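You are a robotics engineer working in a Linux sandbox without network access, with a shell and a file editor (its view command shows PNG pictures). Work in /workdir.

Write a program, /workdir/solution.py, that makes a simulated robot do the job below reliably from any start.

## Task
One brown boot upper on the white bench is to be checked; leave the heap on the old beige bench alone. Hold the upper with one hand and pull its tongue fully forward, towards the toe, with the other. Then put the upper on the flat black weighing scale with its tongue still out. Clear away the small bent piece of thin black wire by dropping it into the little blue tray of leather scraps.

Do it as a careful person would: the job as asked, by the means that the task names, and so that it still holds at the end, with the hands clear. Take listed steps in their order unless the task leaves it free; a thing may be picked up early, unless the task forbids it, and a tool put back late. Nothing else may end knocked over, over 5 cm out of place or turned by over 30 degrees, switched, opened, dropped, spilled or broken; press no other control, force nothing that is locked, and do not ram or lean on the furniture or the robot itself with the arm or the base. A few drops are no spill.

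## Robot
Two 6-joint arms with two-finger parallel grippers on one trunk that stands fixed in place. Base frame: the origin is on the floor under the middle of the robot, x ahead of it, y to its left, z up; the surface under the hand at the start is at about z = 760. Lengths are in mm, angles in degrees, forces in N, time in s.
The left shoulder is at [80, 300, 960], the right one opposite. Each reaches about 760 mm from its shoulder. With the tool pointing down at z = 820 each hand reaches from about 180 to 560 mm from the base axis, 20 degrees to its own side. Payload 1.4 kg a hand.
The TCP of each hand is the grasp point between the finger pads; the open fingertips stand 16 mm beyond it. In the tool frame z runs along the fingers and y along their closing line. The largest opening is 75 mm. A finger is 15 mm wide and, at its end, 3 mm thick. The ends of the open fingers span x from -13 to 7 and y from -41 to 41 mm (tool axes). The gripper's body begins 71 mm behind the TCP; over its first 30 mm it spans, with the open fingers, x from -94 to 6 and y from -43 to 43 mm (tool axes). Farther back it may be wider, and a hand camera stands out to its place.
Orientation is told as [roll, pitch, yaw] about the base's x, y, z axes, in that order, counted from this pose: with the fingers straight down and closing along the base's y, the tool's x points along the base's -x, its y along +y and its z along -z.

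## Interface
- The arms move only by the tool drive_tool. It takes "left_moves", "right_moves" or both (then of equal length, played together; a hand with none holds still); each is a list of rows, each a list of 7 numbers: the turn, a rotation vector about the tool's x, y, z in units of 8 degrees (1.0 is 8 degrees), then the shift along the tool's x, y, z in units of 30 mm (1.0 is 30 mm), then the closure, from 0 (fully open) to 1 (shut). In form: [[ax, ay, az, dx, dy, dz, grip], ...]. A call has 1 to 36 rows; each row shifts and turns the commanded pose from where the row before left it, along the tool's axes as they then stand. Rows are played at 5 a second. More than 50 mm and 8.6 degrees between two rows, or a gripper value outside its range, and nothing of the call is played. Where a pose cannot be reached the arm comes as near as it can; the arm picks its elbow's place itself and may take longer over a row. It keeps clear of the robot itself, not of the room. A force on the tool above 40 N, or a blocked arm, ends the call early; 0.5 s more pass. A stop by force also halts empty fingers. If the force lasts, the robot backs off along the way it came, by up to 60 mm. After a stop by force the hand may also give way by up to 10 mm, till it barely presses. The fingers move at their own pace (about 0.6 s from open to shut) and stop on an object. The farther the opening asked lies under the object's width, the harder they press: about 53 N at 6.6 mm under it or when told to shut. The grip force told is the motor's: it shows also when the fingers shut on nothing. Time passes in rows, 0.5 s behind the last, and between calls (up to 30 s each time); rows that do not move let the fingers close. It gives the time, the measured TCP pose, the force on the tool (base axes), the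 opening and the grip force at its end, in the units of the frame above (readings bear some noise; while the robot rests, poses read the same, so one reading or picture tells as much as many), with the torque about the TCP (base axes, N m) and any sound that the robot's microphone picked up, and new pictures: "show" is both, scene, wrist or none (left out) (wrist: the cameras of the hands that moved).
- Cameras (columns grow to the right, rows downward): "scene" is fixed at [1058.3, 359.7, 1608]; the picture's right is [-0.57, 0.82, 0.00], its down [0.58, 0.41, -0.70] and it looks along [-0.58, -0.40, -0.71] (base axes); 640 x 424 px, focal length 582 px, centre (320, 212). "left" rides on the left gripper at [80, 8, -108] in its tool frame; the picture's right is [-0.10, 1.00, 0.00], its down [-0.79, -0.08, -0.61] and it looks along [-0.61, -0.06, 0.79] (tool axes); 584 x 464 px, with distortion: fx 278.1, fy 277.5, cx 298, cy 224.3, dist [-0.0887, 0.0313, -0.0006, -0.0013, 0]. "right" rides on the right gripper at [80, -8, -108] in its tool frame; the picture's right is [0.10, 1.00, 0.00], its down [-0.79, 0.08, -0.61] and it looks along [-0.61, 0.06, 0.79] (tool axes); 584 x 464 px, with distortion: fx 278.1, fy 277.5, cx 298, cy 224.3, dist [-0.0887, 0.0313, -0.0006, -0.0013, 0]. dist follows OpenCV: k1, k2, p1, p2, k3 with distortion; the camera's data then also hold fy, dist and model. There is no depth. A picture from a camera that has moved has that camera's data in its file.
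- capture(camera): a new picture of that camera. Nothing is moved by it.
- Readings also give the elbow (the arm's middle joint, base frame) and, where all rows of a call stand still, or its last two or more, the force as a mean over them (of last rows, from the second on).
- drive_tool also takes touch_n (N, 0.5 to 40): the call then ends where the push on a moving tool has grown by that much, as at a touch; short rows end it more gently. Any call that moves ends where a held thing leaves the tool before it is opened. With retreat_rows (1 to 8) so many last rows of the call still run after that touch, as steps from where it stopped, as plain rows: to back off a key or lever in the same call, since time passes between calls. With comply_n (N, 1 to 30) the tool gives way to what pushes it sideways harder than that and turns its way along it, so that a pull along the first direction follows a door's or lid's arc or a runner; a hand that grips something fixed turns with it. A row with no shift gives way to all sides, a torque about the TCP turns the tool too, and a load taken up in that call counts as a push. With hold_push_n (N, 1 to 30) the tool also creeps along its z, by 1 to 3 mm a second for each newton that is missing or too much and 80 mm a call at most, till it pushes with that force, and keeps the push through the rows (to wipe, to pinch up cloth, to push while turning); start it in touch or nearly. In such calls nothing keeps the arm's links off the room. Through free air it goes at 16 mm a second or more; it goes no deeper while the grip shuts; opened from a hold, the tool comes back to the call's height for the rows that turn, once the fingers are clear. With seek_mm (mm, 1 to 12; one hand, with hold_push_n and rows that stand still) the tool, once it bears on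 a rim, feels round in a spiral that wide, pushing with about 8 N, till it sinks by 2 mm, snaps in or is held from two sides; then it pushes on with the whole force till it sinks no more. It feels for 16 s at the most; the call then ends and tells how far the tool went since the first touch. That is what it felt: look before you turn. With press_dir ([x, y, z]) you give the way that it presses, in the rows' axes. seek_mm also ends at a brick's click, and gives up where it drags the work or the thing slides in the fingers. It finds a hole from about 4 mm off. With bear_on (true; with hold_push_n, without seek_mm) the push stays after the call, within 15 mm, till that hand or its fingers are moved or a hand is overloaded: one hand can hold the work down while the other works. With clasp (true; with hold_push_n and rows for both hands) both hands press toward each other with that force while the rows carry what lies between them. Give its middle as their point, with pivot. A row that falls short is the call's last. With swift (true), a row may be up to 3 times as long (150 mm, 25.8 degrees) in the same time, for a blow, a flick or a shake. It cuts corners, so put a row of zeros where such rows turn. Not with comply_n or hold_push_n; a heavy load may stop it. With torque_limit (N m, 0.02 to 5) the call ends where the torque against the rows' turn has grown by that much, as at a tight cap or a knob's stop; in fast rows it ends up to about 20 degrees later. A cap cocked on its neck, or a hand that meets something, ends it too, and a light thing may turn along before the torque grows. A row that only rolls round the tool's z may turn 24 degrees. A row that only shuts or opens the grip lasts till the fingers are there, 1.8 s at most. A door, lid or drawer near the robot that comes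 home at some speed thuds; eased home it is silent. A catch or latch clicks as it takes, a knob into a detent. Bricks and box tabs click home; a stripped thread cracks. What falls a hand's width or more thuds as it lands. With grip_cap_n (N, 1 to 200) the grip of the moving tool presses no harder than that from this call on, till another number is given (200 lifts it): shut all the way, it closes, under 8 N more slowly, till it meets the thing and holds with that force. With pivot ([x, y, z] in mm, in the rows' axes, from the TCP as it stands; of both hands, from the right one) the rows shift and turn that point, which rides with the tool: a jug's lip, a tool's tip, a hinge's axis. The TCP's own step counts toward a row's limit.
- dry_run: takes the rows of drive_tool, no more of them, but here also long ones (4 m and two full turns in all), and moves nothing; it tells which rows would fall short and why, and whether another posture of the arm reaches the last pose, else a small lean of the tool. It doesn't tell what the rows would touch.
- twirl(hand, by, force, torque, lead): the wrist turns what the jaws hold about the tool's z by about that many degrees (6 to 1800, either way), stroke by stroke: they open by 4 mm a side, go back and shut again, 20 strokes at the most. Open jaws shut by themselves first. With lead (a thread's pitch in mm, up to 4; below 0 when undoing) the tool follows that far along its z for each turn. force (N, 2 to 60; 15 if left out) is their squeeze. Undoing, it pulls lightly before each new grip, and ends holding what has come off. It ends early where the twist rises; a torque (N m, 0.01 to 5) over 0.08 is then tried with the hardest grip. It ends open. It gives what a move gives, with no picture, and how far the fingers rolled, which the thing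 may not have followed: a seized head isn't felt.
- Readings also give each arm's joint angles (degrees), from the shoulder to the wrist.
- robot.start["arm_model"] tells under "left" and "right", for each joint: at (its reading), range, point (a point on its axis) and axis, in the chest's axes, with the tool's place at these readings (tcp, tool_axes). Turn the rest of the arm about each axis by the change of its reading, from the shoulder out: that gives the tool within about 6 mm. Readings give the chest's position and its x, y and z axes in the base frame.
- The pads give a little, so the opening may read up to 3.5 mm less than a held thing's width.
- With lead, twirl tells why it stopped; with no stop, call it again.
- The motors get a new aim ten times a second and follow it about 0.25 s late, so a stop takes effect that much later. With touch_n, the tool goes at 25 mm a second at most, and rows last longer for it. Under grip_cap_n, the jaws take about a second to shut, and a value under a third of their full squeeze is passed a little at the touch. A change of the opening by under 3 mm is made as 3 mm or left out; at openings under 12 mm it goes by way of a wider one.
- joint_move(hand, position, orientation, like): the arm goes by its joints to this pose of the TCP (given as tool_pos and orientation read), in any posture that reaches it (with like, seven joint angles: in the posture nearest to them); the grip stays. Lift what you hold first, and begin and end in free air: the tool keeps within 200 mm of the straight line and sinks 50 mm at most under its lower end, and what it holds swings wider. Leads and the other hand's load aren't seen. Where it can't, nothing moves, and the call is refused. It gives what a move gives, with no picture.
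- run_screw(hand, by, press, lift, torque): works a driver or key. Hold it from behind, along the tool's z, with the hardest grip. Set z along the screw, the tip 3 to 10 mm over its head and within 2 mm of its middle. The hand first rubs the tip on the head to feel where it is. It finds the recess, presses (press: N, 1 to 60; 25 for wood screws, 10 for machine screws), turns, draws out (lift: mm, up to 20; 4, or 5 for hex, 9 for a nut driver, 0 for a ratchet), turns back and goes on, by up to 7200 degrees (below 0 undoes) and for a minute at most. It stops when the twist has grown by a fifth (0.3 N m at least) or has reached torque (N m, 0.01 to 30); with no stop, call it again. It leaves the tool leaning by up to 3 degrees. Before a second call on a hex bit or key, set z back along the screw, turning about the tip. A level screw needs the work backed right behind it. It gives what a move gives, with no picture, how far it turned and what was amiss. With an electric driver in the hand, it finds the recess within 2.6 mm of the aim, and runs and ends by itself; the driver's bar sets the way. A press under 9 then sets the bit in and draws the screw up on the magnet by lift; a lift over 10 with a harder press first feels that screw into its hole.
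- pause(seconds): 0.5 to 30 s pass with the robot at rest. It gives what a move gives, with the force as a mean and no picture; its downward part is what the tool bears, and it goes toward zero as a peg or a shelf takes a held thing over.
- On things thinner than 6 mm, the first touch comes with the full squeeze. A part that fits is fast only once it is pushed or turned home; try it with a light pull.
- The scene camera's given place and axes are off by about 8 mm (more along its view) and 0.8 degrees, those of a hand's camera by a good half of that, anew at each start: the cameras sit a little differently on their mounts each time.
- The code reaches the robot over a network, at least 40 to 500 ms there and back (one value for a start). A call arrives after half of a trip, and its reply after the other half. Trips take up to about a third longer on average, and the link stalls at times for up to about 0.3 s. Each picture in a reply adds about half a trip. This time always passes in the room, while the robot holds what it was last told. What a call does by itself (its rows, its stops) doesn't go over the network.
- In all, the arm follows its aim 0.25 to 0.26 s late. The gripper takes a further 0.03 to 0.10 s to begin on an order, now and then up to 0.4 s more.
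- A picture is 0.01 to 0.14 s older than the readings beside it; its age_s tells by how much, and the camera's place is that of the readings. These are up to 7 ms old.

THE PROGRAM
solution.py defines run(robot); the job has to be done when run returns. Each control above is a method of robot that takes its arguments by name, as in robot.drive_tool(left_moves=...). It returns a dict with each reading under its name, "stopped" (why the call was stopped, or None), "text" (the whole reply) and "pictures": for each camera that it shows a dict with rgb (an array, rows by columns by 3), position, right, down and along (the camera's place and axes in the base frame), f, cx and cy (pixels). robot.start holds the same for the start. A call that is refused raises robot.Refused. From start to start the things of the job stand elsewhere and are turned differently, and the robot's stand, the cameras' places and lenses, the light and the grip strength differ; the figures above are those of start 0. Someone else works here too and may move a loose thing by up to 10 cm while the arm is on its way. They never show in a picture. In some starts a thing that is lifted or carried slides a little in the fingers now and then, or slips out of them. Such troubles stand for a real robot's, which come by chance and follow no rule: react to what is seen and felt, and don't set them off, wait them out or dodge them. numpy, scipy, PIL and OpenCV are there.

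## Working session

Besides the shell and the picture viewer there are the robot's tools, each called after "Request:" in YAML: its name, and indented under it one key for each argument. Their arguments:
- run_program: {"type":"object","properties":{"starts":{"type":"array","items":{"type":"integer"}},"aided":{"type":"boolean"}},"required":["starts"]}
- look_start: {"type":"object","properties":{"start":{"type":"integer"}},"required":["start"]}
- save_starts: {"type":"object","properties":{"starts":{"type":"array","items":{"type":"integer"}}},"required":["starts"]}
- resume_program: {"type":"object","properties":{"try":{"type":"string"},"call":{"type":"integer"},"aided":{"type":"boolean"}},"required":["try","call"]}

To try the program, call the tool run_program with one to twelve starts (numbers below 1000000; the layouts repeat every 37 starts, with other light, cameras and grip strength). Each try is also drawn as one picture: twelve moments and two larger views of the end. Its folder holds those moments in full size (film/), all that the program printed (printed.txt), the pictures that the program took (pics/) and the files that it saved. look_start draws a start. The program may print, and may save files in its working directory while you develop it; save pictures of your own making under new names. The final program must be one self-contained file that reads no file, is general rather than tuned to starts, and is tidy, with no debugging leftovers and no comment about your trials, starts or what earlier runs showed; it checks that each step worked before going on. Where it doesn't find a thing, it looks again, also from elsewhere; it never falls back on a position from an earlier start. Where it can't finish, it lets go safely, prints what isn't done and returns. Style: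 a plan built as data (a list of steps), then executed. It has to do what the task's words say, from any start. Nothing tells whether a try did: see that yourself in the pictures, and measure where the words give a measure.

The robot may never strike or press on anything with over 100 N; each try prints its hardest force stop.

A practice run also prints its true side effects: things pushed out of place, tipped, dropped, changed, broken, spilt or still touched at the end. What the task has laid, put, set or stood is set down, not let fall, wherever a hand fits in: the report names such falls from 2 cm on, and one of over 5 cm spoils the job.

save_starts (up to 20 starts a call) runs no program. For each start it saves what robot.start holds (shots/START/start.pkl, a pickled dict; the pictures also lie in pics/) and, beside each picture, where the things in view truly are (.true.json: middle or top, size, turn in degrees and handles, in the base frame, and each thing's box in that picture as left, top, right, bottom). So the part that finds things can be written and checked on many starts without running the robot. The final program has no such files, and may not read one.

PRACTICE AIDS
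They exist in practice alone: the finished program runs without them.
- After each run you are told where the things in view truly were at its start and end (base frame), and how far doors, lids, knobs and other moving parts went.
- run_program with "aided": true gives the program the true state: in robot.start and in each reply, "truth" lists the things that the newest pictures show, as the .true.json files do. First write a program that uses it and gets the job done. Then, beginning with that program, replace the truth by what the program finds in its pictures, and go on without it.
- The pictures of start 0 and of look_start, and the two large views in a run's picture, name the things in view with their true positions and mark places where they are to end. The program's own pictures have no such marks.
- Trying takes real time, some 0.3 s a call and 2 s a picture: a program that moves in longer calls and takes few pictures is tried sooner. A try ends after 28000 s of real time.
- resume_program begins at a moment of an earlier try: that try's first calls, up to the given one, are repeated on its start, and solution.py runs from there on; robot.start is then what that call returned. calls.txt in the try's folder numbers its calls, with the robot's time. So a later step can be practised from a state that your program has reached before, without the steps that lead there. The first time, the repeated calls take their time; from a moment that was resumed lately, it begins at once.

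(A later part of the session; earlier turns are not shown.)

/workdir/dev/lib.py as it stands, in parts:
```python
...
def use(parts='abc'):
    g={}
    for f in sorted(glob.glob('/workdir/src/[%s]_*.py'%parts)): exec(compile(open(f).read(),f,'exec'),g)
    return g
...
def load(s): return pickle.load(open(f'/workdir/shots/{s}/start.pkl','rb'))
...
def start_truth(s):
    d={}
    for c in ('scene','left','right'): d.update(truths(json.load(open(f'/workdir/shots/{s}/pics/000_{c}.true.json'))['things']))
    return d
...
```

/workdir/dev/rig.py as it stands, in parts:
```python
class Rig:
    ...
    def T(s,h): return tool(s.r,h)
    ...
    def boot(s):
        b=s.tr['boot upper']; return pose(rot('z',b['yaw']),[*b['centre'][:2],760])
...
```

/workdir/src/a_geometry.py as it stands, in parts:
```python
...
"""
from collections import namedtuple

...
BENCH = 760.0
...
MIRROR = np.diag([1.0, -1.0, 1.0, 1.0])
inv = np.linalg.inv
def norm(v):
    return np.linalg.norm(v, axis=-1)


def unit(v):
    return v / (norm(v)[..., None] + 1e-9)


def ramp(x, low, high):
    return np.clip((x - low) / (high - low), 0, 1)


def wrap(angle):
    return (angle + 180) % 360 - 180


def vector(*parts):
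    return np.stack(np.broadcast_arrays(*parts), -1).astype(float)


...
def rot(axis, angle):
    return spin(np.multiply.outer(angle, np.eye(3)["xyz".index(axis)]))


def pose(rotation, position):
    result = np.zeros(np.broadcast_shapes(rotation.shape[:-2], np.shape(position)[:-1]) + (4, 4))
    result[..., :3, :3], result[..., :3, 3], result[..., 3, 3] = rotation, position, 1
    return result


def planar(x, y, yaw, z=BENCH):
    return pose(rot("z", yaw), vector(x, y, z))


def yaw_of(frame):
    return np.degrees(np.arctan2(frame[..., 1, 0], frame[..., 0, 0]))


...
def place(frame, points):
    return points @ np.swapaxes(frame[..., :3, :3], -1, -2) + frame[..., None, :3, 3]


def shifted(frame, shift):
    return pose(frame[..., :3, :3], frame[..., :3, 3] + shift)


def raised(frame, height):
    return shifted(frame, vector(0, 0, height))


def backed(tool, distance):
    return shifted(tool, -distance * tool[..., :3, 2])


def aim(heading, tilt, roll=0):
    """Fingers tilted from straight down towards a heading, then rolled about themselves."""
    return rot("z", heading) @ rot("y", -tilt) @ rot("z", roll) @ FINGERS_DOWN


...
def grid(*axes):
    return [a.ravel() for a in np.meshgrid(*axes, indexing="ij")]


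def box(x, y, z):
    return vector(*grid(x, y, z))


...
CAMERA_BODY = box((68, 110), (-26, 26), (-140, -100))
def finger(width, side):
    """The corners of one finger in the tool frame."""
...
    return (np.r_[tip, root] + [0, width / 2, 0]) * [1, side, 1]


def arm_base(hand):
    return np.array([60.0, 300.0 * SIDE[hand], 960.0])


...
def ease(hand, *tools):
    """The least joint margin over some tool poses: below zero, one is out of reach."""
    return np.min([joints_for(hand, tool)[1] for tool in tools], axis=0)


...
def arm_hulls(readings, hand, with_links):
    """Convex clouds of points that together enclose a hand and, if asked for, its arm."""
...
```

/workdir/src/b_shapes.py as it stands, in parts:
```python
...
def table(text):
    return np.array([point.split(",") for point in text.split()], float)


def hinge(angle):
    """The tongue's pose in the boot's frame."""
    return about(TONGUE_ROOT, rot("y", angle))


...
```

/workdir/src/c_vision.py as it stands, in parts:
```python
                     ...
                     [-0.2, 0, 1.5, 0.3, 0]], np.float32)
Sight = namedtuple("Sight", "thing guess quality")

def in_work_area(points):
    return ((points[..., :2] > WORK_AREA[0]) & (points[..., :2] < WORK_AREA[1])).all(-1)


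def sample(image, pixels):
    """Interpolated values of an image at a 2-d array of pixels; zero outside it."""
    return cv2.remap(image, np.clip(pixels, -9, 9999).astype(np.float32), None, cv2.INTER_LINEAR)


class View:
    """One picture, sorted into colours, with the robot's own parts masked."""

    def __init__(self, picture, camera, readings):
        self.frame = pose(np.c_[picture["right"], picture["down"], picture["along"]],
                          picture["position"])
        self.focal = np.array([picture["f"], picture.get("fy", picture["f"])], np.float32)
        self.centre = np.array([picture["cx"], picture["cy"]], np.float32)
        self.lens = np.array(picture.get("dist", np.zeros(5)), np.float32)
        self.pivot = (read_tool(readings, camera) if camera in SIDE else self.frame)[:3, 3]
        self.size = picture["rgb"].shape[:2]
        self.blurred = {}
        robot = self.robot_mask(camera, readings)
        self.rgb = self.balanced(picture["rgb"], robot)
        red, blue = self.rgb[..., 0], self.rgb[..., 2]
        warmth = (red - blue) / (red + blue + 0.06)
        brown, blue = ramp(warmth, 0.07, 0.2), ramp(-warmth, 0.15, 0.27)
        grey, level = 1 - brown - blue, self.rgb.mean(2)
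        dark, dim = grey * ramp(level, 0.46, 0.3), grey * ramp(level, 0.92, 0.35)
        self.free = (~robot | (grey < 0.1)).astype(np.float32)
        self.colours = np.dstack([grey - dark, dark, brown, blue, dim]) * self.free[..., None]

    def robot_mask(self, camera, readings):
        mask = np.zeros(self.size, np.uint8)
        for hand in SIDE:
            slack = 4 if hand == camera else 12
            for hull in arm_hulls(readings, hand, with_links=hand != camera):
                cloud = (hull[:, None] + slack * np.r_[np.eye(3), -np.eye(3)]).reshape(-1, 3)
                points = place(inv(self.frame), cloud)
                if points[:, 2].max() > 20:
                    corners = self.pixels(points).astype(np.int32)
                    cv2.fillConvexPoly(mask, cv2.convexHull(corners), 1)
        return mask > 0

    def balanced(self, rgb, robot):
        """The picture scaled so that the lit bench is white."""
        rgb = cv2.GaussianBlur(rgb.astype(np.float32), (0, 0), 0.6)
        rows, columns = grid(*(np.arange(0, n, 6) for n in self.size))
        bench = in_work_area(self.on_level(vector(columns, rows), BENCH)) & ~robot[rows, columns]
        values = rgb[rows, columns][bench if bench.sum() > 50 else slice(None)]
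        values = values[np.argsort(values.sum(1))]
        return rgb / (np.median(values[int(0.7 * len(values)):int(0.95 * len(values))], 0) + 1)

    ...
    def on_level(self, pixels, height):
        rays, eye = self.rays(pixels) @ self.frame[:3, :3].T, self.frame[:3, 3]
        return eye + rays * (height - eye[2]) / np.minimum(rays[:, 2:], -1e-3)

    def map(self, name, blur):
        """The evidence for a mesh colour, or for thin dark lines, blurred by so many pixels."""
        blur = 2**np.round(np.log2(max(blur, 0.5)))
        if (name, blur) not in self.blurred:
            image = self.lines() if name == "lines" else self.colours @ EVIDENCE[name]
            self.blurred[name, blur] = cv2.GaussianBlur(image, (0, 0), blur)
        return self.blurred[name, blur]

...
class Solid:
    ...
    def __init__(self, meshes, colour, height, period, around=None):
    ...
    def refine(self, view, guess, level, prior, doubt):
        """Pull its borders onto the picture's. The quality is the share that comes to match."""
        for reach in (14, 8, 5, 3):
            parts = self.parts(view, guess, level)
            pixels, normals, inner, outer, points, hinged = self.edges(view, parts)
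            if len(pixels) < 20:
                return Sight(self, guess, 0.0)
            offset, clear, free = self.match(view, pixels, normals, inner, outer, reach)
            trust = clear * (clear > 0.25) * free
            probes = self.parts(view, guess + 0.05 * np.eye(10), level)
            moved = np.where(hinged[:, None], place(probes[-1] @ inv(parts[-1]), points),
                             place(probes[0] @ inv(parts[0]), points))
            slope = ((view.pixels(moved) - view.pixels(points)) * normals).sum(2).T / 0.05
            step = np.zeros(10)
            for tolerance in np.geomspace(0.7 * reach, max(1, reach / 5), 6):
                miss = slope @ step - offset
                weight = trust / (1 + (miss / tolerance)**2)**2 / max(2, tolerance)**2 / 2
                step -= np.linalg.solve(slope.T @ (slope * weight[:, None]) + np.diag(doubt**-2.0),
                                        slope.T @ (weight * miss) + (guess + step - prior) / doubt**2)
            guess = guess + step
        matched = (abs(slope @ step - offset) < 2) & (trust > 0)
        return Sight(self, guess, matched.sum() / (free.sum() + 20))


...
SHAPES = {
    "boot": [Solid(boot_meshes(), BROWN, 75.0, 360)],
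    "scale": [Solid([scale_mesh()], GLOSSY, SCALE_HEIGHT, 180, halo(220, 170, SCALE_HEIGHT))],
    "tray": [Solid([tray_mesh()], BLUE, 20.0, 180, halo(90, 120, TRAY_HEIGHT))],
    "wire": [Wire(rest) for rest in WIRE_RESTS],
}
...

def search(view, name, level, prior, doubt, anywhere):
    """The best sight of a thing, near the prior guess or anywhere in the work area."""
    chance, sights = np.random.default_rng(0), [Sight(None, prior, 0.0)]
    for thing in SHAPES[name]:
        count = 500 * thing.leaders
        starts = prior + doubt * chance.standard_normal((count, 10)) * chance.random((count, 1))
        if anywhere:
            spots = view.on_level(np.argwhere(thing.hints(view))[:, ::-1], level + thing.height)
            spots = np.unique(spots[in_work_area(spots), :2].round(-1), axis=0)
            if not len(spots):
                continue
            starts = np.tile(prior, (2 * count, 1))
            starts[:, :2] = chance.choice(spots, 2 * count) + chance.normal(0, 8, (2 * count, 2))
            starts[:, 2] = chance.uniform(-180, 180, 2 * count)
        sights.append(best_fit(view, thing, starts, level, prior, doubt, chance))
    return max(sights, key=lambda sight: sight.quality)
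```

```bash
cd /workdir; export OMP_NUM_THREADS=1 OPENBLAS_NUM_THREADS=1; python3 - <<'E'
p='/workdir/src/c_vision.py'; s=open(p).read()
s=s.replace('''    def __init__(self, picture, camera, readings):
        self.frame = pose(np.c_[picture["right"], picture["down"], picture["along"]],
                          picture["position"])
''','''    def __init__(self, picture, camera, readings, mount_error=(0, 0, 0)):
        self.given = pose(np.c_[picture["right"], picture["down"], picture["along"]],
                          picture["position"])
        self.frame = self.given @ pose(np.eye(3), mount_error)
''')
a=s.index("    def robot_mask("); b=s.index("    def balanced(")
s=s[:a]+'''    def silhouette(self, cloud, slack):
        """The mask of a convex cloud of points, grown by some slack."""
        cloud = (cloud[:, None] + slack * np.r_[np.eye(3), -np.eye(3)]).reshape(-1, 3)
        points, mask = place(inv(self.frame), cloud), np.zeros(self.size, np.uint8)
        if points[:, 2].max() > 20:
            cv2.fillConvexPoly(mask, cv2.convexHull(self.pixels(points).astype(np.int32)), 1)
        return mask > 0

    def without(self, cloud):
        """The same view with something else masked too."""
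        view, kept = copy.copy(self), ~self.silhouette(cloud, 8)
        view.free, view.colours, view.blurred = self.free * kept, self.colours * kept[..., None], {}
        return view

'''+s[b:]
s=s.replace('''        robot = self.robot_mask(camera, readings)
''','''        robot = np.any([self.silhouette(hull, 4 if hand == camera else 12) for hand in SIDE
                        for hull in arm_hulls(readings, hand, with_links=hand != camera)], axis=0)
''')
s=s.replace('''    def map(self, name, blur):''','''    def finger_votes(self, tool, width):
        """For each of MOUNT_ERRORS, how well the open fingers' outline then fits the picture."""
        corners = table(FINGER_OUTLINE) + [0, width / 2, 0]
        line = np.concatenate([np.linspace(a, b, 6)[:-1] for a, b in zip(corners, corners[1:])])
        points = place(inv(self.given) @ tool, np.array([line, line[::-1] * [1, -1, 1]]))
        out = (unit(np.gradient(self.pixels(points), axis=1))[..., ::-1] * [2, -2]).reshape(-1, 2)
        pixels, level = self.pixels(points.reshape(-1, 3) - MOUNT_ERRORS[:, None]), self.rgb.mean(2)
        step = sample(level, pixels + out) - sample(level, pixels - out)
        return np.sqrt(np.minimum(np.maximum(step, -0.3 * step), 0.4)).mean(1)

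    def clutter(self):
        """The places of the work area where something other than bare bench shows."""
        rows, columns = np.nonzero((self.free > 0) & ((self.colours[..., LIGHT] < 0.2)
                                   | (self.rgb[..., 0] - self.rgb[..., 1] > 0.1)))
        spots = self.on_level(vector(columns, rows), BENCH)[:, :2]
        return np.unique(spots[in_work_area(spots)].round(-1), axis=0)

    def map(self, name, blur):''')
s=s.replace('''Sight = namedtuple''','''# The ways in which a hand's camera may sit off its given place, and what it sees of a finger.
MOUNT_ERRORS = box(np.arange(-11, 12), np.arange(-11, 12), np.arange(-14, 15, 2))
FINGER_OUTLINE = "-29,0,-19 -17.4,0,1 3,0,17 5,3,17 6,5.4,1 6,9.6,-19"
Sight = namedtuple''')
s=s.replace("def search(view, name, level, prior, doubt, anywhere):","def search(view, name, level, prior, doubt, anywhere, chance):")
s=s.replace("chance, sights = np.random.default_rng(0), [Sight(None, prior, 0.0)]","sights = [Sight(None, prior, 0.0)]")
s=s.replace("for reach in (14, 8, 5, 3):","for reach in (18, 10, 5, 3):")
open(p,'w').write(s)
p='/workdir/src/a_geometry.py'; s=open(p).read()
s=s.replace("from collections import namedtuple","import copy\nfrom collections import namedtuple"); open(p,'w').write(s)
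E
cat > src/d_planning.py <<'E'
# ----------------------------------------------------------------------------------------------
# Choosing grips and places
# ----------------------------------------------------------------------------------------------

Grip = namedtuple("Grip", "hand tool")  # the tool's pose in the frame of what it takes
Obstacle = namedtuple("Obstacle", "points height")

# The left side wall from behind: this leaves the tongue free and reaches the scale.
HOLDS = [Grip("left", pose(aim(3, tilt), [-72, 31.5, 115])) for tilt in (60, 64, 56)]
# Either side wall with either hand, only to turn the upper.
TURNS = [Grip(hand, flip @ pose(aim(3, tilt, roll), [-70, 31.5, 116]) @ flip)
         for hand in SIDE for flip in (np.eye(4), MIRROR)
         for tilt, roll in ((25, 0), (38, 0), (50, 0), (-24, 180), (-12, 180), (0, 180))]
# The tongue from its right edge.
PULLS = [Grip("right", pose(aim(75, tilt), [-8, -15, 152])) for tilt in (70, 62, 78)]
# A shut right hand against the flank of an upper whose toe points at the robot.
FLANKS = [pose(rot("z", 184) @ rot("x", 40) @ aim(0, tilt), [x, 50, 24])
          @ pose(np.eye(3), [0, 0, -14]) for x, tilt in ((50, 38), (60, 44), (75, 44), (90, 50))]
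# Where the upper may be stood on the bench.
SPOTS = planar(*grid(np.arange(400, 661, 20), np.arange(-160, 161, 20), np.arange(-180, 180, 10)))
PARKED = {hand: pose(aim(0, 10), [280, 340 * side, 1010]) for hand, side in SIDE.items()}
# Where the right hand looks from; the left hand looks from the mirrored poses.
LOOKOUTS = [pose(aim(heading, tilt), place_) for heading, tilt, place_ in (
    (10, 25, [320, -170, 1030]), (30, 10, [400, -20, 1040]), (0, 35, [500, -230, 1020]))]

FINGERTIP, PINCH_POINT = np.array([4.0, 0.0, 17.0]), np.array([-3.0, 0.0, 3.0])
HAND_BULK = np.r_[PALM, CAMERA_BODY, box((-60, 6), (-30, 30), (-40,))]
STAND_OFF, TRAVEL_HEIGHT, LIFT = 75.0, BENCH + 215, 32.0
TURN_ON_SCALE = -20.0  # keeps the heel off the tare button and the toe off the counter


def hover(tool):
    """Where a hand waits, higher than the upper, before it goes in to this pose."""
    tool = backed(tool, 110)
    return raised(tool, np.maximum(TRAVEL_HEIGHT - tool[..., 2, 3], 0))


def strain(margin):
    """The cost of a joint margin."""
    return np.where(margin < 2, np.inf, (np.maximum(15 - margin, 0) / 8)**2)


def grip_cost(grip, boot):
    tool = boot @ grip.tool
    return strain(ease(grip.hand, tool, hover(tool), raised(tool, 60)))


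def pull_cost(grip, boot):
    swing = [boot @ hinge(angle) @ grip.tool for angle in (0, 40, TONGUE_TRAVEL + 6)]
    return strain(ease(grip.hand, *swing, hover(swing[0]), hover(swing[-1])))


def cheapest(options, cost):
    """The option that costs least, the earlier ones preferred; None if none will do."""
    costs = [cost(option) + 0.1 * rank for rank, option in enumerate(options)]
    return options[np.argmin(costs)] if np.isfinite(min(costs)) else None


def clearance(points, boots):
    """The distance from the nearest of some points on the bench to each footprint of the upper."""
    if not len(points):
        return np.full(boots.shape[:-2], np.inf)
    spine = place(boots, box(np.linspace(-92, 90, 7), (0,), (0,)))[..., :2]
    return cKDTree(points[:, :2]).query(spine)[0].min(-1) - 57


def spot_cost(obstacles, clutter):
    """What it costs to stand the upper at each of SPOTS."""
    room = clearance(np.concatenate([o.points for o in obstacles]), SPOTS)
    cost = np.where(room < 10, np.inf, (np.maximum(50 - room, 0) / 15)**2)
    return cost + 1.5 * ramp(clearance(clutter, SPOTS), 20, -20)


def working_cost(boots):
    """The cost of pulling the tongue of an upper that stands so."""
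    return np.min([pull_cost(grip, boots) for grip in PULLS], axis=0)


def carry_path(grip, start, end, obstacles):
    """The tool's poses to carry the upper, low but clear of things, to just above its end pose."""
    turn = wrap(yaw_of(end) - yaw_of(start))
    share = np.linspace(0, 1, 16)
    for swing in (turn, turn - 360 * np.sign(turn)):
        first, last = (start @ grip.tool)[:3, 3], (end @ grip.tool)[:3, 3]
        tools = pose(rot("z", share * swing) @ (start @ grip.tool)[:3, :3],
                     first + share[:, None] * (last - first))
        boots = tools @ inv(grip.tool)
        floor = max([start[2, 3], end[2, 3]] + [BENCH + o.height for o in obstacles
                                                if clearance(o.points, boots).min() < 15])
        tools = raised(tools, floor + LIFT - boots[:, 2, 3])
        if ease(grip.hand, tools).min() > 1:
            return tools
    return None


def best_move(grips, boot, end_cost, obstacles):
    """The grip and the one of SPOTS to move the upper with and to, or None."""
    way = norm(SPOTS[:, :2, 3] - boot[:2, 3]) / 200 + abs(wrap(yaw_of(SPOTS) - yaw_of(boot))) / 120
    costs = np.array([grip_cost(g, boot) + grip_cost(g, SPOTS) + end_cost + way for g in grips])
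    for g, s in zip(*np.unravel_index(np.argsort(costs, axis=None)[:200], costs.shape)):
        if np.isfinite(costs[g, s]) and carry_path(grips[g], boot, SPOTS[s], obstacles) is not None:
            return grips[g], SPOTS[s]
    return None


def best_turn(boot, obstacles, clutter):
    """The next move that turns the upper towards where the left hand can hold it, or None."""
    grips = [grip for grip in TURNS if np.isfinite(grip_cost(grip, boot))]
    if not grips:
        return None
    standing = spot_cost(obstacles, clutter)
    to_go = standing + grip_cost(HOLDS[0], SPOTS) + np.minimum(working_cost(SPOTS), 2)
    again = [grip_cost(grip, SPOTS) for grip in TURNS]
    twice = standing + 6 + np.min([cost + (cost + to_go).min() for cost in again], axis=0)
    return best_move(grips, boot, np.minimum(to_go, twice), obstacles)


def flank_tools(flank, boot, room=0):
    """Both tools' poses at the flanks of the upper, with so much room on either side."""
    right = shifted(flank, [0, room, 0])
    return {"left": boot @ MIRROR @ right @ MIRROR, "right": boot @ right}


def flank_cost(flank, boot):
    return sum(strain(ease(hand, tool, hover(tool)))
               for room in (0, 25) for hand, tool in flank_tools(flank, boot, room).items())


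def best_drag(boot, obstacles):
    """How to clasp the upper and how far to draw it to have it within reach, or None."""
    flank = cheapest(FLANKS, lambda f: flank_cost(f, boot))
    if flank is None:
        return None
    shifts = box(np.arange(420, 561, 20) - boot[0, 3], np.arange(-80, 81, 20), (0,))
    ends, swept = shifted(boot, shifts), shifted(boot, np.linspace(0.2, 1, 5)[:, None, None] * shifts)
    room = clearance(np.concatenate([o.points for o in obstacles]), swept).min(0)
    costs = (np.min([grip_cost(grip, shifted(ends, [25, 0, 0])) for grip in TURNS], axis=0)
             + flank_cost(flank, ends) + (np.maximum(70 - room, 0) / 25)**2 + norm(shifts) / 100)
    return (flank, shifts[np.argmin(costs)]) if np.isfinite(costs.min()) else None


def scrape(tools, obstacles):
    """The cost of the hand's bulk coming close to the bench or to things on it."""
    bulk = place(tools, HAND_BULK)
    room = bulk[..., 2] - BENCH
    for obstacle in obstacles:
        beside = cKDTree(obstacle.points[:, :2]).query(bulk[..., :2])[0] - 10
        room = np.minimum(room, np.maximum(beside, bulk[..., 2] - BENCH - obstacle.height))
    return (np.maximum(25 - room.min(-1), 0) / 8)**2


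def pinch_at(rotation, point):
    """The tool's pose with its pinch point over a point and its fingertip at that point's height."""
    offset = rotation @ PINCH_POINT
    offset[..., 2] = (rotation @ FINGERTIP)[..., 2]
    return pose(rotation, point - offset)


def best_wire_grip(wire, middle, obstacles):
    """The right hand's grip across the middle of the wire, or None."""
    heading, tilt, roll = grid(np.arange(-90, 121, 10), np.arange(0, 51, 10), np.arange(-90, 91, 10))
    tools = pinch_at(aim(heading, tilt, roll), place(wire, middle[None])[0])
    closing = tools[:, :3, 1] @ wire[:3, :3]
    askew = np.degrees(np.arcsin(abs(closing @ unit(np.array([1, 0.15, 0])))))
    slope = np.degrees(np.arcsin(abs(closing[:, 2])))
    costs = (strain(ease("right", tools, hover(tools))) + scrape(tools, obstacles)
             + (askew / 12)**2 + (slope / 15)**2 + ((tilt - 15) / 25)**2)
    return Grip("right", inv(wire) @ tools[np.argmin(costs)]) if np.isfinite(costs.min()) else None


def best_drop(tray, obstacles):
    """The right tool's pose to let the wire go low over the tray, or None."""
    out = tray[:3, 3] - arm_base("right")
    heading = np.degrees(np.arctan2(out[1], out[0]))
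    tilt, short, height = grid(np.arange(10, 81, 5), np.arange(0, 31, 6), np.arange(34, 100, 6))
    points = tray[:3, 3] + vector(-short, 0, height) @ rot("z", heading).T
    tools = pinch_at(aim(heading, tilt), points)
    costs = (strain(ease("right", tools, raised(tools, 40)) + 2) + scrape(tools, obstacles)
             + (short / 12)**2 + (height / 40)**2 + tilt / 100)
    return tools[np.argmin(costs)] if np.isfinite(costs.min()) else None


E
cat > dev/p1.py <<'E'
from lib import *
globals().update(use('abcd'))
def obst(T,skip=()):
    o=[]
    for n,(l,w,h) in dict(scale=(220,170,18),tray=(90,120,35),wire=(60,35,27)).items():
        if n not in skip: o.append(Obstacle(place(planar(*T[n]),box(np.linspace(-l/2,l/2,l//10),np.linspace(-w/2,w/2,w//10),(0,))),h))
    return o
f=lambda B:f'({B[0,3]:.0f},{B[1,3]:.0f},{yaw_of(B):.0f})'
def gname(g): z=g.tool[:3,2]; return f"{g.hand[0]}{'+' if g.tool[1,3]>0 else '-'}{np.degrees(np.arctan2(z[0],-z[2])):.0f}"
for s in range(37):
    t0=time.time(); T=start_truth(s); B=planar(*T['boot']); O=obst(T); st=load(s); v=View(st['pictures']['scene'],'scene',st)
    cl=v.without(place(B,np.concatenate([m.quads[::5,0] for m in SHAPES['boot'][0].meshes])*1.15)).clutter(); P=np.concatenate([o.points for o in O]); msg=f'{s} {f(B)}'
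    for k in range(4):
        h=cheapest(HOLDS,lambda g:grip_cost(g,B))
        if h: break
        m=best_turn(B,O,cl)
        if m: p=carry_path(m[0],B,m[1],O); msg+=f" turn {gname(m[0])} c{grip_cost(m[0],B):.1f} up{(p[0]@inv(m[0].tool))[2,3]-760:.0f} {f(m[1])} room{clearance(P,m[1]):.0f}"; B=m[1]; continue
        d=best_drag(B,O)
        if not d: msg+=' STUCK'; break
        msg+=f" drag x{d[0][0,3]:.0f} c{flank_cost(d[0],B):.1f}"; B=shifted(B,d[1]); msg+=f(B)+f' room{clearance(P,B):.0f}'
    if h:
        msg+=f' hold {gname(h)} c{grip_cost(h,B):.1f}'
        if working_cost(B)>1:
            m=best_move([h],B,spot_cost(O,cl)+working_cost(SPOTS),O)
            if m is None: msg+=' NOWORK'
            else: B=m[1]; msg+=f' work {f(B)} c{working_cost(B):.1f} room{clearance(P,B):.0f}'
        E=planar(T['scale'][0]+10,T['scale'][1],-20,778); p=carry_path(h,B,E,O); msg+=' NOSCALE' if p is None else f" up{(p[0]@inv(h.tool))[2,3]-760:.0f} c{grip_cost(h,E):.1f}"
    W=planar(*T['wire']); g=best_wire_grip(W,np.array([0,6,0.]),obst(T,('wire',)))
    if g is None: msg+=' NOWIRE'
    else: t=W@g.tool; msg+=f" | wire t{np.degrees(np.arccos(-t[2,2])):.0f} sl{np.degrees(np.arcsin(abs(t[2,1]))):.0f} sk{np.degrees(np.arcsin(abs(g.tool[:3,1]@unit(np.array([1,.15,0]))))):.0f} m{ease('right',t):.0f}"
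    t=best_drop(planar(*T['tray']),obst(T,('wire',)))
    msg+=' NODROP' if t is None else f" drop t{np.degrees(np.arccos(-t[2,2])):.0f} h{place(t,FINGERTIP[None])[0,2]-760:.0f} sh{norm(place(t,PINCH_POINT[None])[0,:2]-T['tray'][:2]):.0f} m{ease('right',t):.0f}"
    print(msg,'%.1fs'%(time.time()-t0))
E
python3 dev/p1.py
```

```text
0 (667,-35,11) hold l+60 c0.0 work (620,-60,-50) c0.0 room48 up50 c0.0 | wire t10 sl6 sk4 m43 drop t55 h40 sh6 m10 0.7s
1 (498,23,-171) drag x58 c0.0(420,23,-171) room81 turn r+-24 c1.3 up32 (420,-140,-90) room105 hold l+60 c0.0 up50 c0.0 | wire t30 sl10 sk5 m32 drop t75 h94 sh12 m5 1.2s
2 (571,49,-2) hold l+60 c0.0 work (420,-120,-40) c0.0 room48 up59 c0.0 | wire t30 sl5 sk2 m31 drop t75 h94 sh18 m1 0.3s
3 (724,-94,-175) drag x69 c0.0(420,-34,-175) room44 turn r+-24 c0.0 up32 (420,-140,-90) room71 hold l+60 c0.0 up50 c0.0 | wire t30 sl5 sk2 m21 drop t65 h70 sh6 m11 1.2s
4 (516,48,-171) drag x58 c0.0(440,68,-171) room81 turn l+-24 c1.3 up59 (400,40,70) room38 turn r-38 c0.0 up32 (480,40,-20) room52 hold l+60 c0.0 up50 c0.0 | wire t20 sl0 sk1 m50 drop t50 h34 sh0 m20 2.0s
5 (596,17,0) hold l+60 c0.0 work (600,0,-50) c0.0 room48 up50 c0.1 | wire t20 sl3 sk4 m48 drop t10 h34 sh0 m34 0.4s
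6 (494,79,-13) hold l+60 c0.0 work (400,60,-10) c0.0 room43 up50 c0.0 | wire t20 sl0 sk1 m29 drop t40 h34 sh0 m15 0.4s
7 (664,33,3) hold l+60 c0.0 work (420,0,-20) c0.0 room59 up50 c0.0 | wire t30 sl10 sk0 m22 drop t70 h82 sh6 m8 0.3s
8 (568,-128,71) turn r+50 c0.0 up32 (540,-160,-40) room58 hold l+60 c0.0 up50 c0.0 | wire t10 sl0 sk0 m62 drop t70 h82 sh6 m7 1.1s
9 (467,34,-1) hold l+60 c0.0 work (400,20,-10) c0.1 room48 up50 c0.0 | wire t20 sl10 sk3 m31 drop t40 h34 sh0 m23 0.4s
10 (471,41,-2) hold l+60 c0.0 work (480,40,-20) c0.0 room42 up50 c0.1 | wire t10 sl0 sk3 m55 drop t45 h34 sh0 m18 0.4s
11 (688,9,15) hold l+60 c0.0 work (580,-40,-40) c0.0 room49 up50 c0.0 | wire t20 sl0 sk2 m67 drop t65 h70 sh6 m6 0.4s
12 (494,14,5) hold l+60 c0.0 work (480,20,-20) c0.0 room53 up50 c0.2 | wire t20 sl3 sk0 m45 drop t15 h34 sh0 m23 0.5s
13 (543,-102,-177) drag x58 c0.0(440,-82,-177) room95 turn r--24 c0.2 up32 (460,-120,-90) room46 hold l+60 c0.0 up50 c0.0 | wire t30 sl14 sk1 m20 drop t55 h40 sh6 m9 1.3s
14 (661,-80,-5) hold l+60 c0.0 work (420,-40,-20) c0.0 room34 up50 c0.0 | wire t20 sl0 sk5 m60 drop t20 h34 sh0 m17 0.4s
15 (582,103,7) hold l+60 c0.0 work (400,120,-10) c0.0 room46 up50 c0.0 | wire t20 sl10 sk1 m36 drop t35 h34 sh0 m25 0.4s
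16 (591,8,169) drag x58 c0.0(440,-52,169) room58 turn r+-24 c0.0 up32 (400,-160,-90) room60 hold l+60 c0.0 up50 c0.0 | wire t20 sl0 sk4 m38 drop t45 h34 sh0 m14 1.2s
17 (681,-22,22) turn r+50 c0.0 up32 (460,-20,-20) room61 hold l+60 c0.0 up50 c0.0 | wire t10 sl6 sk1 m37 drop t75 h94 sh12 m1 1.4s
18 (541,-18,179) drag x58 c0.0(420,-38,179) room72 turn r--24 c1.2 up59 (520,-120,-90) room30 hold l+64 c0.0 up50 c0.0 | wire t10 sl2 sk2 m47 drop t45 h34 sh0 m14 1.2s
19 (499,21,-8) hold l+60 c0.0 work (480,20,-20) c0.0 room55 up50 c0.0 | wire t20 sl0 sk4 m58 drop t35 h34 sh0 m19 0.7s
20 (583,-26,-171) drag x58 c0.0(420,14,-171) room40 turn l--24 c0.0 up32 (400,-40,-160) room45 turn r--24 c0.0 up59 (400,40,-60) room27 hold l+60 c0.0 up50 c0.0 | wire t20 sl0 sk2 m60 drop t45 h34 sh0 m18 2.9s
21 (610,13,176) drag x58 c0.0(420,-27,176) room79 turn r+-24 c0.0 up32 (420,-140,-90) room49 hold l+60 c0.0 up59 c0.0 | wire t20 sl3 sk2 m31 drop t60 h58 sh6 m9 1.7s
22 (524,5,-13) hold l+60 c0.0 work (520,-40,-30) c0.0 room62 up50 c0.0 | wire t30 sl5 sk2 m35 drop t65 h70 sh6 m12 0.7s
23 (662,-72,-4) hold l+60 c0.0 work (580,-40,-40) c0.0 room49 up50 c0.0 | wire t40 sl6 sk5 m20 drop t75 h88 sh18 m1 0.7s
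24 (493,-25,168) drag x58 c0.0(420,-25,168) room70 turn r+-24 c0.0 up32 (400,-60,-100) room37 hold l+60 c0.0 work (400,-20,-40) c0.0 room51 up50 c0.0 | wire t20 sl0 sk2 m59 drop t70 h82 sh6 m10 1.8s
25 (557,-56,170) drag x58 c0.0(440,-76,170) room92 turn r+-24 c0.0 up32 (420,-140,-90) room89 hold l+60 c0.0 up50 c0.0 | wire t30 sl0 sk0 m29 drop t60 h58 sh6 m13 1.4s
26 (459,10,-10) hold l+60 c0.0 work (400,20,-10) c0.1 room48 up50 c0.0 | wire t10 sl0 sk4 m56 drop t50 h34 sh0 m20 0.6s
27 (579,27,-5) hold l+60 c0.0 work (480,20,-20) c0.0 room64 up50 c0.0 | wire t10 sl3 sk5 m39 drop t30 h34 sh0 m21 0.6s
28 (447,38,21) hold l+56 c0.2 work (440,40,-20) c0.0 room52 up50 c0.0 | wire t20 sl0 sk4 m67 drop t35 h34 sh0 m17 0.6s
29 (662,-55,-176) drag x58 c0.0(420,-55,-176) room67 turn r--24 c0.2 up50 (400,-40,-70) room41 hold l+60 c0.0 up50 c0.0 | wire t20 sl3 sk4 m43 drop t45 h34 sh0 m14 1.6s
30 (594,-4,-2) hold l+60 c0.0 work (440,0,-20) c0.0 room51 up50 c0.0 | wire t20 sl7 sk3 m44 drop t35 h34 sh0 m23 0.6s
31 (504,20,168) drag x58 c0.0(420,0,168) room59 turn r+-24 c0.0 up32 (400,-40,-100) room23 hold l+60 c0.0 work (400,20,-40) c0.0 room50 up50 c0.0 | wire t20 sl0 sk0 m60 drop t75 h94 sh12 m2 1.5s
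32 (481,-34,177) drag x58 c0.0(420,-34,177) room88 turn r+-24 c0.0 up32 (400,-160,-90) room40 hold l+60 c0.0 up59 c0.0 | wire t20 sl0 sk4 m49 drop t50 h34 sh0 m16 1.3s
33 (599,-33,165) drag x58 c0.0(420,-13,165) room75 turn r+-24 c0.0 up32 (400,-40,170) room50 turn r--24 c0.1 up59 (520,-100,-90) room36 hold l+60 c0.0 up50 c0.0 | wire t10 sl3 sk4 m39 drop t40 h34 sh0 m17 1.9s
34 (568,-9,178) drag x58 c0.0(420,11,178) room55 drag x58 c0.0(420,11,178) room55 drag x58 c0.0(420,11,178) room55 drag x58 c0.0(420,11,178) room55 | wire t10 sl2 sk4 m33 drop t10 h34 sh0 m33 3.7s
35 (562,21,-3) hold l+60 c0.0 work (540,-40,-30) c0.0 room53 up50 c0.0 | wire t20 sl0 sk4 m58 drop t20 h34 sh0 m21 0.5s
36 (462,-70,100) turn r+25 c2.2 up32 (420,-60,-20) room104 hold l+60 c0.0 up50 c0.0 | wire t20 sl0 sk4 m54 drop t50 h34 sh0 m14 1.0s
```

```bash
cd /workdir; ls; ls src dev; wc -l src/*; cat src/a_geometry.py
```

```text
dev
pics
runs
shots
solution.py
src
start0
viz
dev:
all_views.pkl
base.py
bootm.py
carve.py
coll.py
e1.py
e2.py
e3.py
e4.py
e5.py
e6.py
e7.py
g1.py
g10.py
g2.py
g3.py
g4.py
g5.py
g6.py
g7.py
g8.py
g9.py
grasps.pkl
hand_views.pkl
hull0.npy
hull1.npy
k1.py
kin0.py
lib.py
m1.py
model.pkl
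montage.py
p1.py
r1.py
r2.py
r3.py
rig.py
scene_views.pkl
show.py
t1.py
v1.py
v2.py
v3.py
v4.py
views.py
vis.py
w1.py

src:
a_geometry.py
b_shapes.py
c_vision.py
d_planning.py
  206 src/a_geometry.py
  135 src/b_shapes.py
  336 src/c_vision.py
  182 src/d_planning.py
  859 total
"""Check one boot upper, put it on the scale and clear the bent wire away.

The left hand holds the upper by its side wall while the right hand swings the tongue forward.
Things are found by fitting their known shapes to the pictures, and every grasp is aimed with
the camera of the hand that makes it. The job is the list PLAN at the end of this file.

Lengths are in mm, angles in degrees. A pose is a 4 x 4 matrix, in the base frame if nothing
else is said. Most geometry functions also take stacks of arguments.
"""
import copy
from collections import namedtuple

import cv2
import numpy as np
from scipy import ndimage
from scipy.interpolate import CubicSpline
from scipy.spatial import cKDTree
from scipy.spatial.transform import Rotation

# ----------------------------------------------------------------------------------------------
# Geometry
# ----------------------------------------------------------------------------------------------

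BENCH = 760.0
FINGERS_DOWN = np.diag([-1.0, 1.0, -1.0])
MIRROR = np.diag([1.0, -1.0, 1.0, 1.0])
inv = np.linalg.inv


def norm(v):
    return np.linalg.norm(v, axis=-1)


def unit(v):
    return v / (norm(v)[..., None] + 1e-9)


def ramp(x, low, high):
    return np.clip((x - low) / (high - low), 0, 1)


def wrap(angle):
    return (angle + 180) % 360 - 180


def vector(*parts):
    return np.stack(np.broadcast_arrays(*parts), -1).astype(float)


def spin(turn):
    """The rotation matrix of a rotation vector."""
    turn = np.asarray(turn, float)
    flat = Rotation.from_rotvec(np.radians(turn.reshape(-1, 3))).as_matrix()
    return flat.reshape(turn.shape + (3,))


def turn_of(rotation):
    return np.degrees(Rotation.from_matrix(rotation).as_rotvec())


def rot(axis, angle):
    return spin(np.multiply.outer(angle, np.eye(3)["xyz".index(axis)]))


def pose(rotation, position):
    result = np.zeros(np.broadcast_shapes(rotation.shape[:-2], np.shape(position)[:-1]) + (4, 4))
    result[..., :3, :3], result[..., :3, 3], result[..., 3, 3] = rotation, position, 1
    return result


def planar(x, y, yaw, z=BENCH):
    return pose(rot("z", yaw), vector(x, y, z))


def yaw_of(frame):
    return np.degrees(np.arctan2(frame[..., 1, 0], frame[..., 0, 0]))


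def about(point, rotation, shift=0):
    """The motion that turns about a point and then shifts."""
    return pose(rotation, point - rotation @ point + shift)


def place(frame, points):
    return points @ np.swapaxes(frame[..., :3, :3], -1, -2) + frame[..., None, :3, 3]


def shifted(frame, shift):
    return pose(frame[..., :3, :3], frame[..., :3, 3] + shift)


def raised(frame, height):
    return shifted(frame, vector(0, 0, height))


def backed(tool, distance):
    return shifted(tool, -distance * tool[..., :3, 2])


def aim(heading, tilt, roll=0):
    """Fingers tilted from straight down towards a heading, then rolled about themselves."""
    return rot("z", heading) @ rot("y", -tilt) @ rot("z", roll) @ FINGERS_DOWN


def gap(a, b):
    """The distance and the angle between two poses."""
    return norm(a[:3, 3] - b[:3, 3]), norm(turn_of(a[:3, :3].T @ b[:3, :3]))


def between(a, b, count):
    """So many equal steps from pose a to pose b."""
    share = np.arange(1, count + 1)[:, None] / count
    step = inv(a) @ b
    return a @ pose(spin(share * turn_of(step[:3, :3])), share * step[:3, 3])


def grid(*axes):
    return [a.ravel() for a in np.meshgrid(*axes, indexing="ij")]


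def box(x, y, z):
    return vector(*grid(x, y, z))


# ----------------------------------------------------------------------------------------------
# The arms
# ----------------------------------------------------------------------------------------------

SIDE = {"left": 1, "right": -1}
UPPER_ARM, FOREARM, WRIST_LINK, ELBOW_STRAIGHT = 264.0, 252.2, 74.0, 13.8
WRIST = np.array([-44.0, 0.0, -166.3])  # in the tool frame
JOINT_LOW = np.array([-148, -88, 0, -88, 2, -118])
JOINT_HIGH = np.array([173, 118, 175, 88, 178, 118])
FULL_OPENING = 75.0
PALM = box((-94, 8), (-50, 50), (-101, -73))
CAMERA_BODY = box((68, 110), (-26, 26), (-140, -100))


def finger(width, side):
    """The corners of one finger in the tool frame."""
    tip, root = box((-4, 5), (0, 3), (16,)), box((-90, 7), (0, 24), (-71, -61))
    return (np.r_[tip, root] + [0, width / 2, 0]) * [1, side, 1]


def arm_base(hand):
    return np.array([60.0, 300.0 * SIDE[hand], 960.0])


def joints_for(hand, tool):
    """The joint angles for a tool pose, and how many degrees of margin they leave."""
    side = SIDE[hand]
    wrist = tool[..., :3, :3] @ WRIST + tool[..., :3, 3] - arm_base(hand)
    heading = np.degrees(np.arctan2(wrist[..., 1], wrist[..., 0]))
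    m = rot("z", -heading) @ tool[..., :3, :3] @ FINGERS_DOWN
    pitch = np.arctan2(m[..., 0, 2], m[..., 2, 2])
    lean = np.degrees(-np.arcsin(np.clip(m[..., 1, 2], -1, 1)))
    roll = np.degrees(np.arctan2(m[..., 1, 0], m[..., 1, 1]))
    out = norm(wrist[..., :2]) - 20 + WRIST_LINK * np.sin(pitch)
    up = wrist[..., 2] + WRIST_LINK * np.cos(pitch)
    span = np.hypot(out, up)
    cosine = (span**2 - UPPER_ARM**2 - FOREARM**2) / (2 * UPPER_ARM * FOREARM)
    bend = np.arccos(np.clip(cosine, -1, 1))
    inner = np.arctan2(FOREARM * np.sin(bend), UPPER_ARM + FOREARM * np.cos(bend))
    shoulder, elbow = np.degrees(np.arctan2(out, up) - inner), np.degrees(bend) + ELBOW_STRAIGHT
    flex = np.degrees(pitch) - shoulder - elbow + 180
    joints = vector(-side * heading, shoulder, elbow, flex, 90 + side * lean, side * roll)
    margin = np.minimum(joints - JOINT_LOW, JOINT_HIGH - joints).min(-1)
    return joints, np.minimum(margin, (UPPER_ARM + FOREARM - span) / 2)


def tool_at(hand, joints):
    """The tool pose for joint angles."""
    side = SIDE[hand]
    swing, shoulder, elbow, flex, lean, roll = np.moveaxis(joints, -1, 0)
    heading, pitch = rot("z", -side * swing), rot("y", flex + shoulder + elbow - 180)
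    links = (UPPER_ARM * rot("y", shoulder) + FOREARM * rot("y", shoulder + elbow - ELBOW_STRAIGHT)
             - WRIST_LINK * pitch)[..., 2] + [20, 0, 0]
    wrist = arm_base(hand) + (heading @ links[..., None])[..., 0]
    turn = heading @ pitch @ rot("x", side * (lean - 90)) @ rot("z", side * roll) @ FINGERS_DOWN
    return pose(turn, wrist - turn @ WRIST)


def ease(hand, *tools):
    """The least joint margin over some tool poses: below zero, one is out of reach."""
    return np.min([joints_for(hand, tool)[1] for tool in tools], axis=0)


def read_tool(readings, hand):
    turn = Rotation.from_euler("xyz", readings[hand + "_orientation"], degrees=True).as_matrix()
    return pose(turn @ FINGERS_DOWN, readings[hand + "_tool_pos"])


def arm_hulls(readings, hand, with_links):
    """Convex clouds of points that together enclose a hand and, if asked for, its arm."""
    tool, width = read_tool(readings, hand), readings[hand + "_width"]
    hulls = [place(tool, part) for part in (finger(width, 1), finger(width, -1), PALM)]
    if with_links:
        ball = unit(box((-1, 0, 1), (-1, 0, 1), (-1, 0, 1)))
        wrist, elbow = place(tool, WRIST[None]), readings[hand + "_elbow"]
        hulls += [np.r_[arm_base(hand) + 70 * ball, elbow + 60 * ball],
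                  np.r_[elbow + 60 * ball, wrist + 85 * ball],
                  np.r_[wrist + 60 * ball, hulls[-1]],
                  np.r_[wrist + 15 * ball, place(tool, CAMERA_BODY)]]
    return hulls
```

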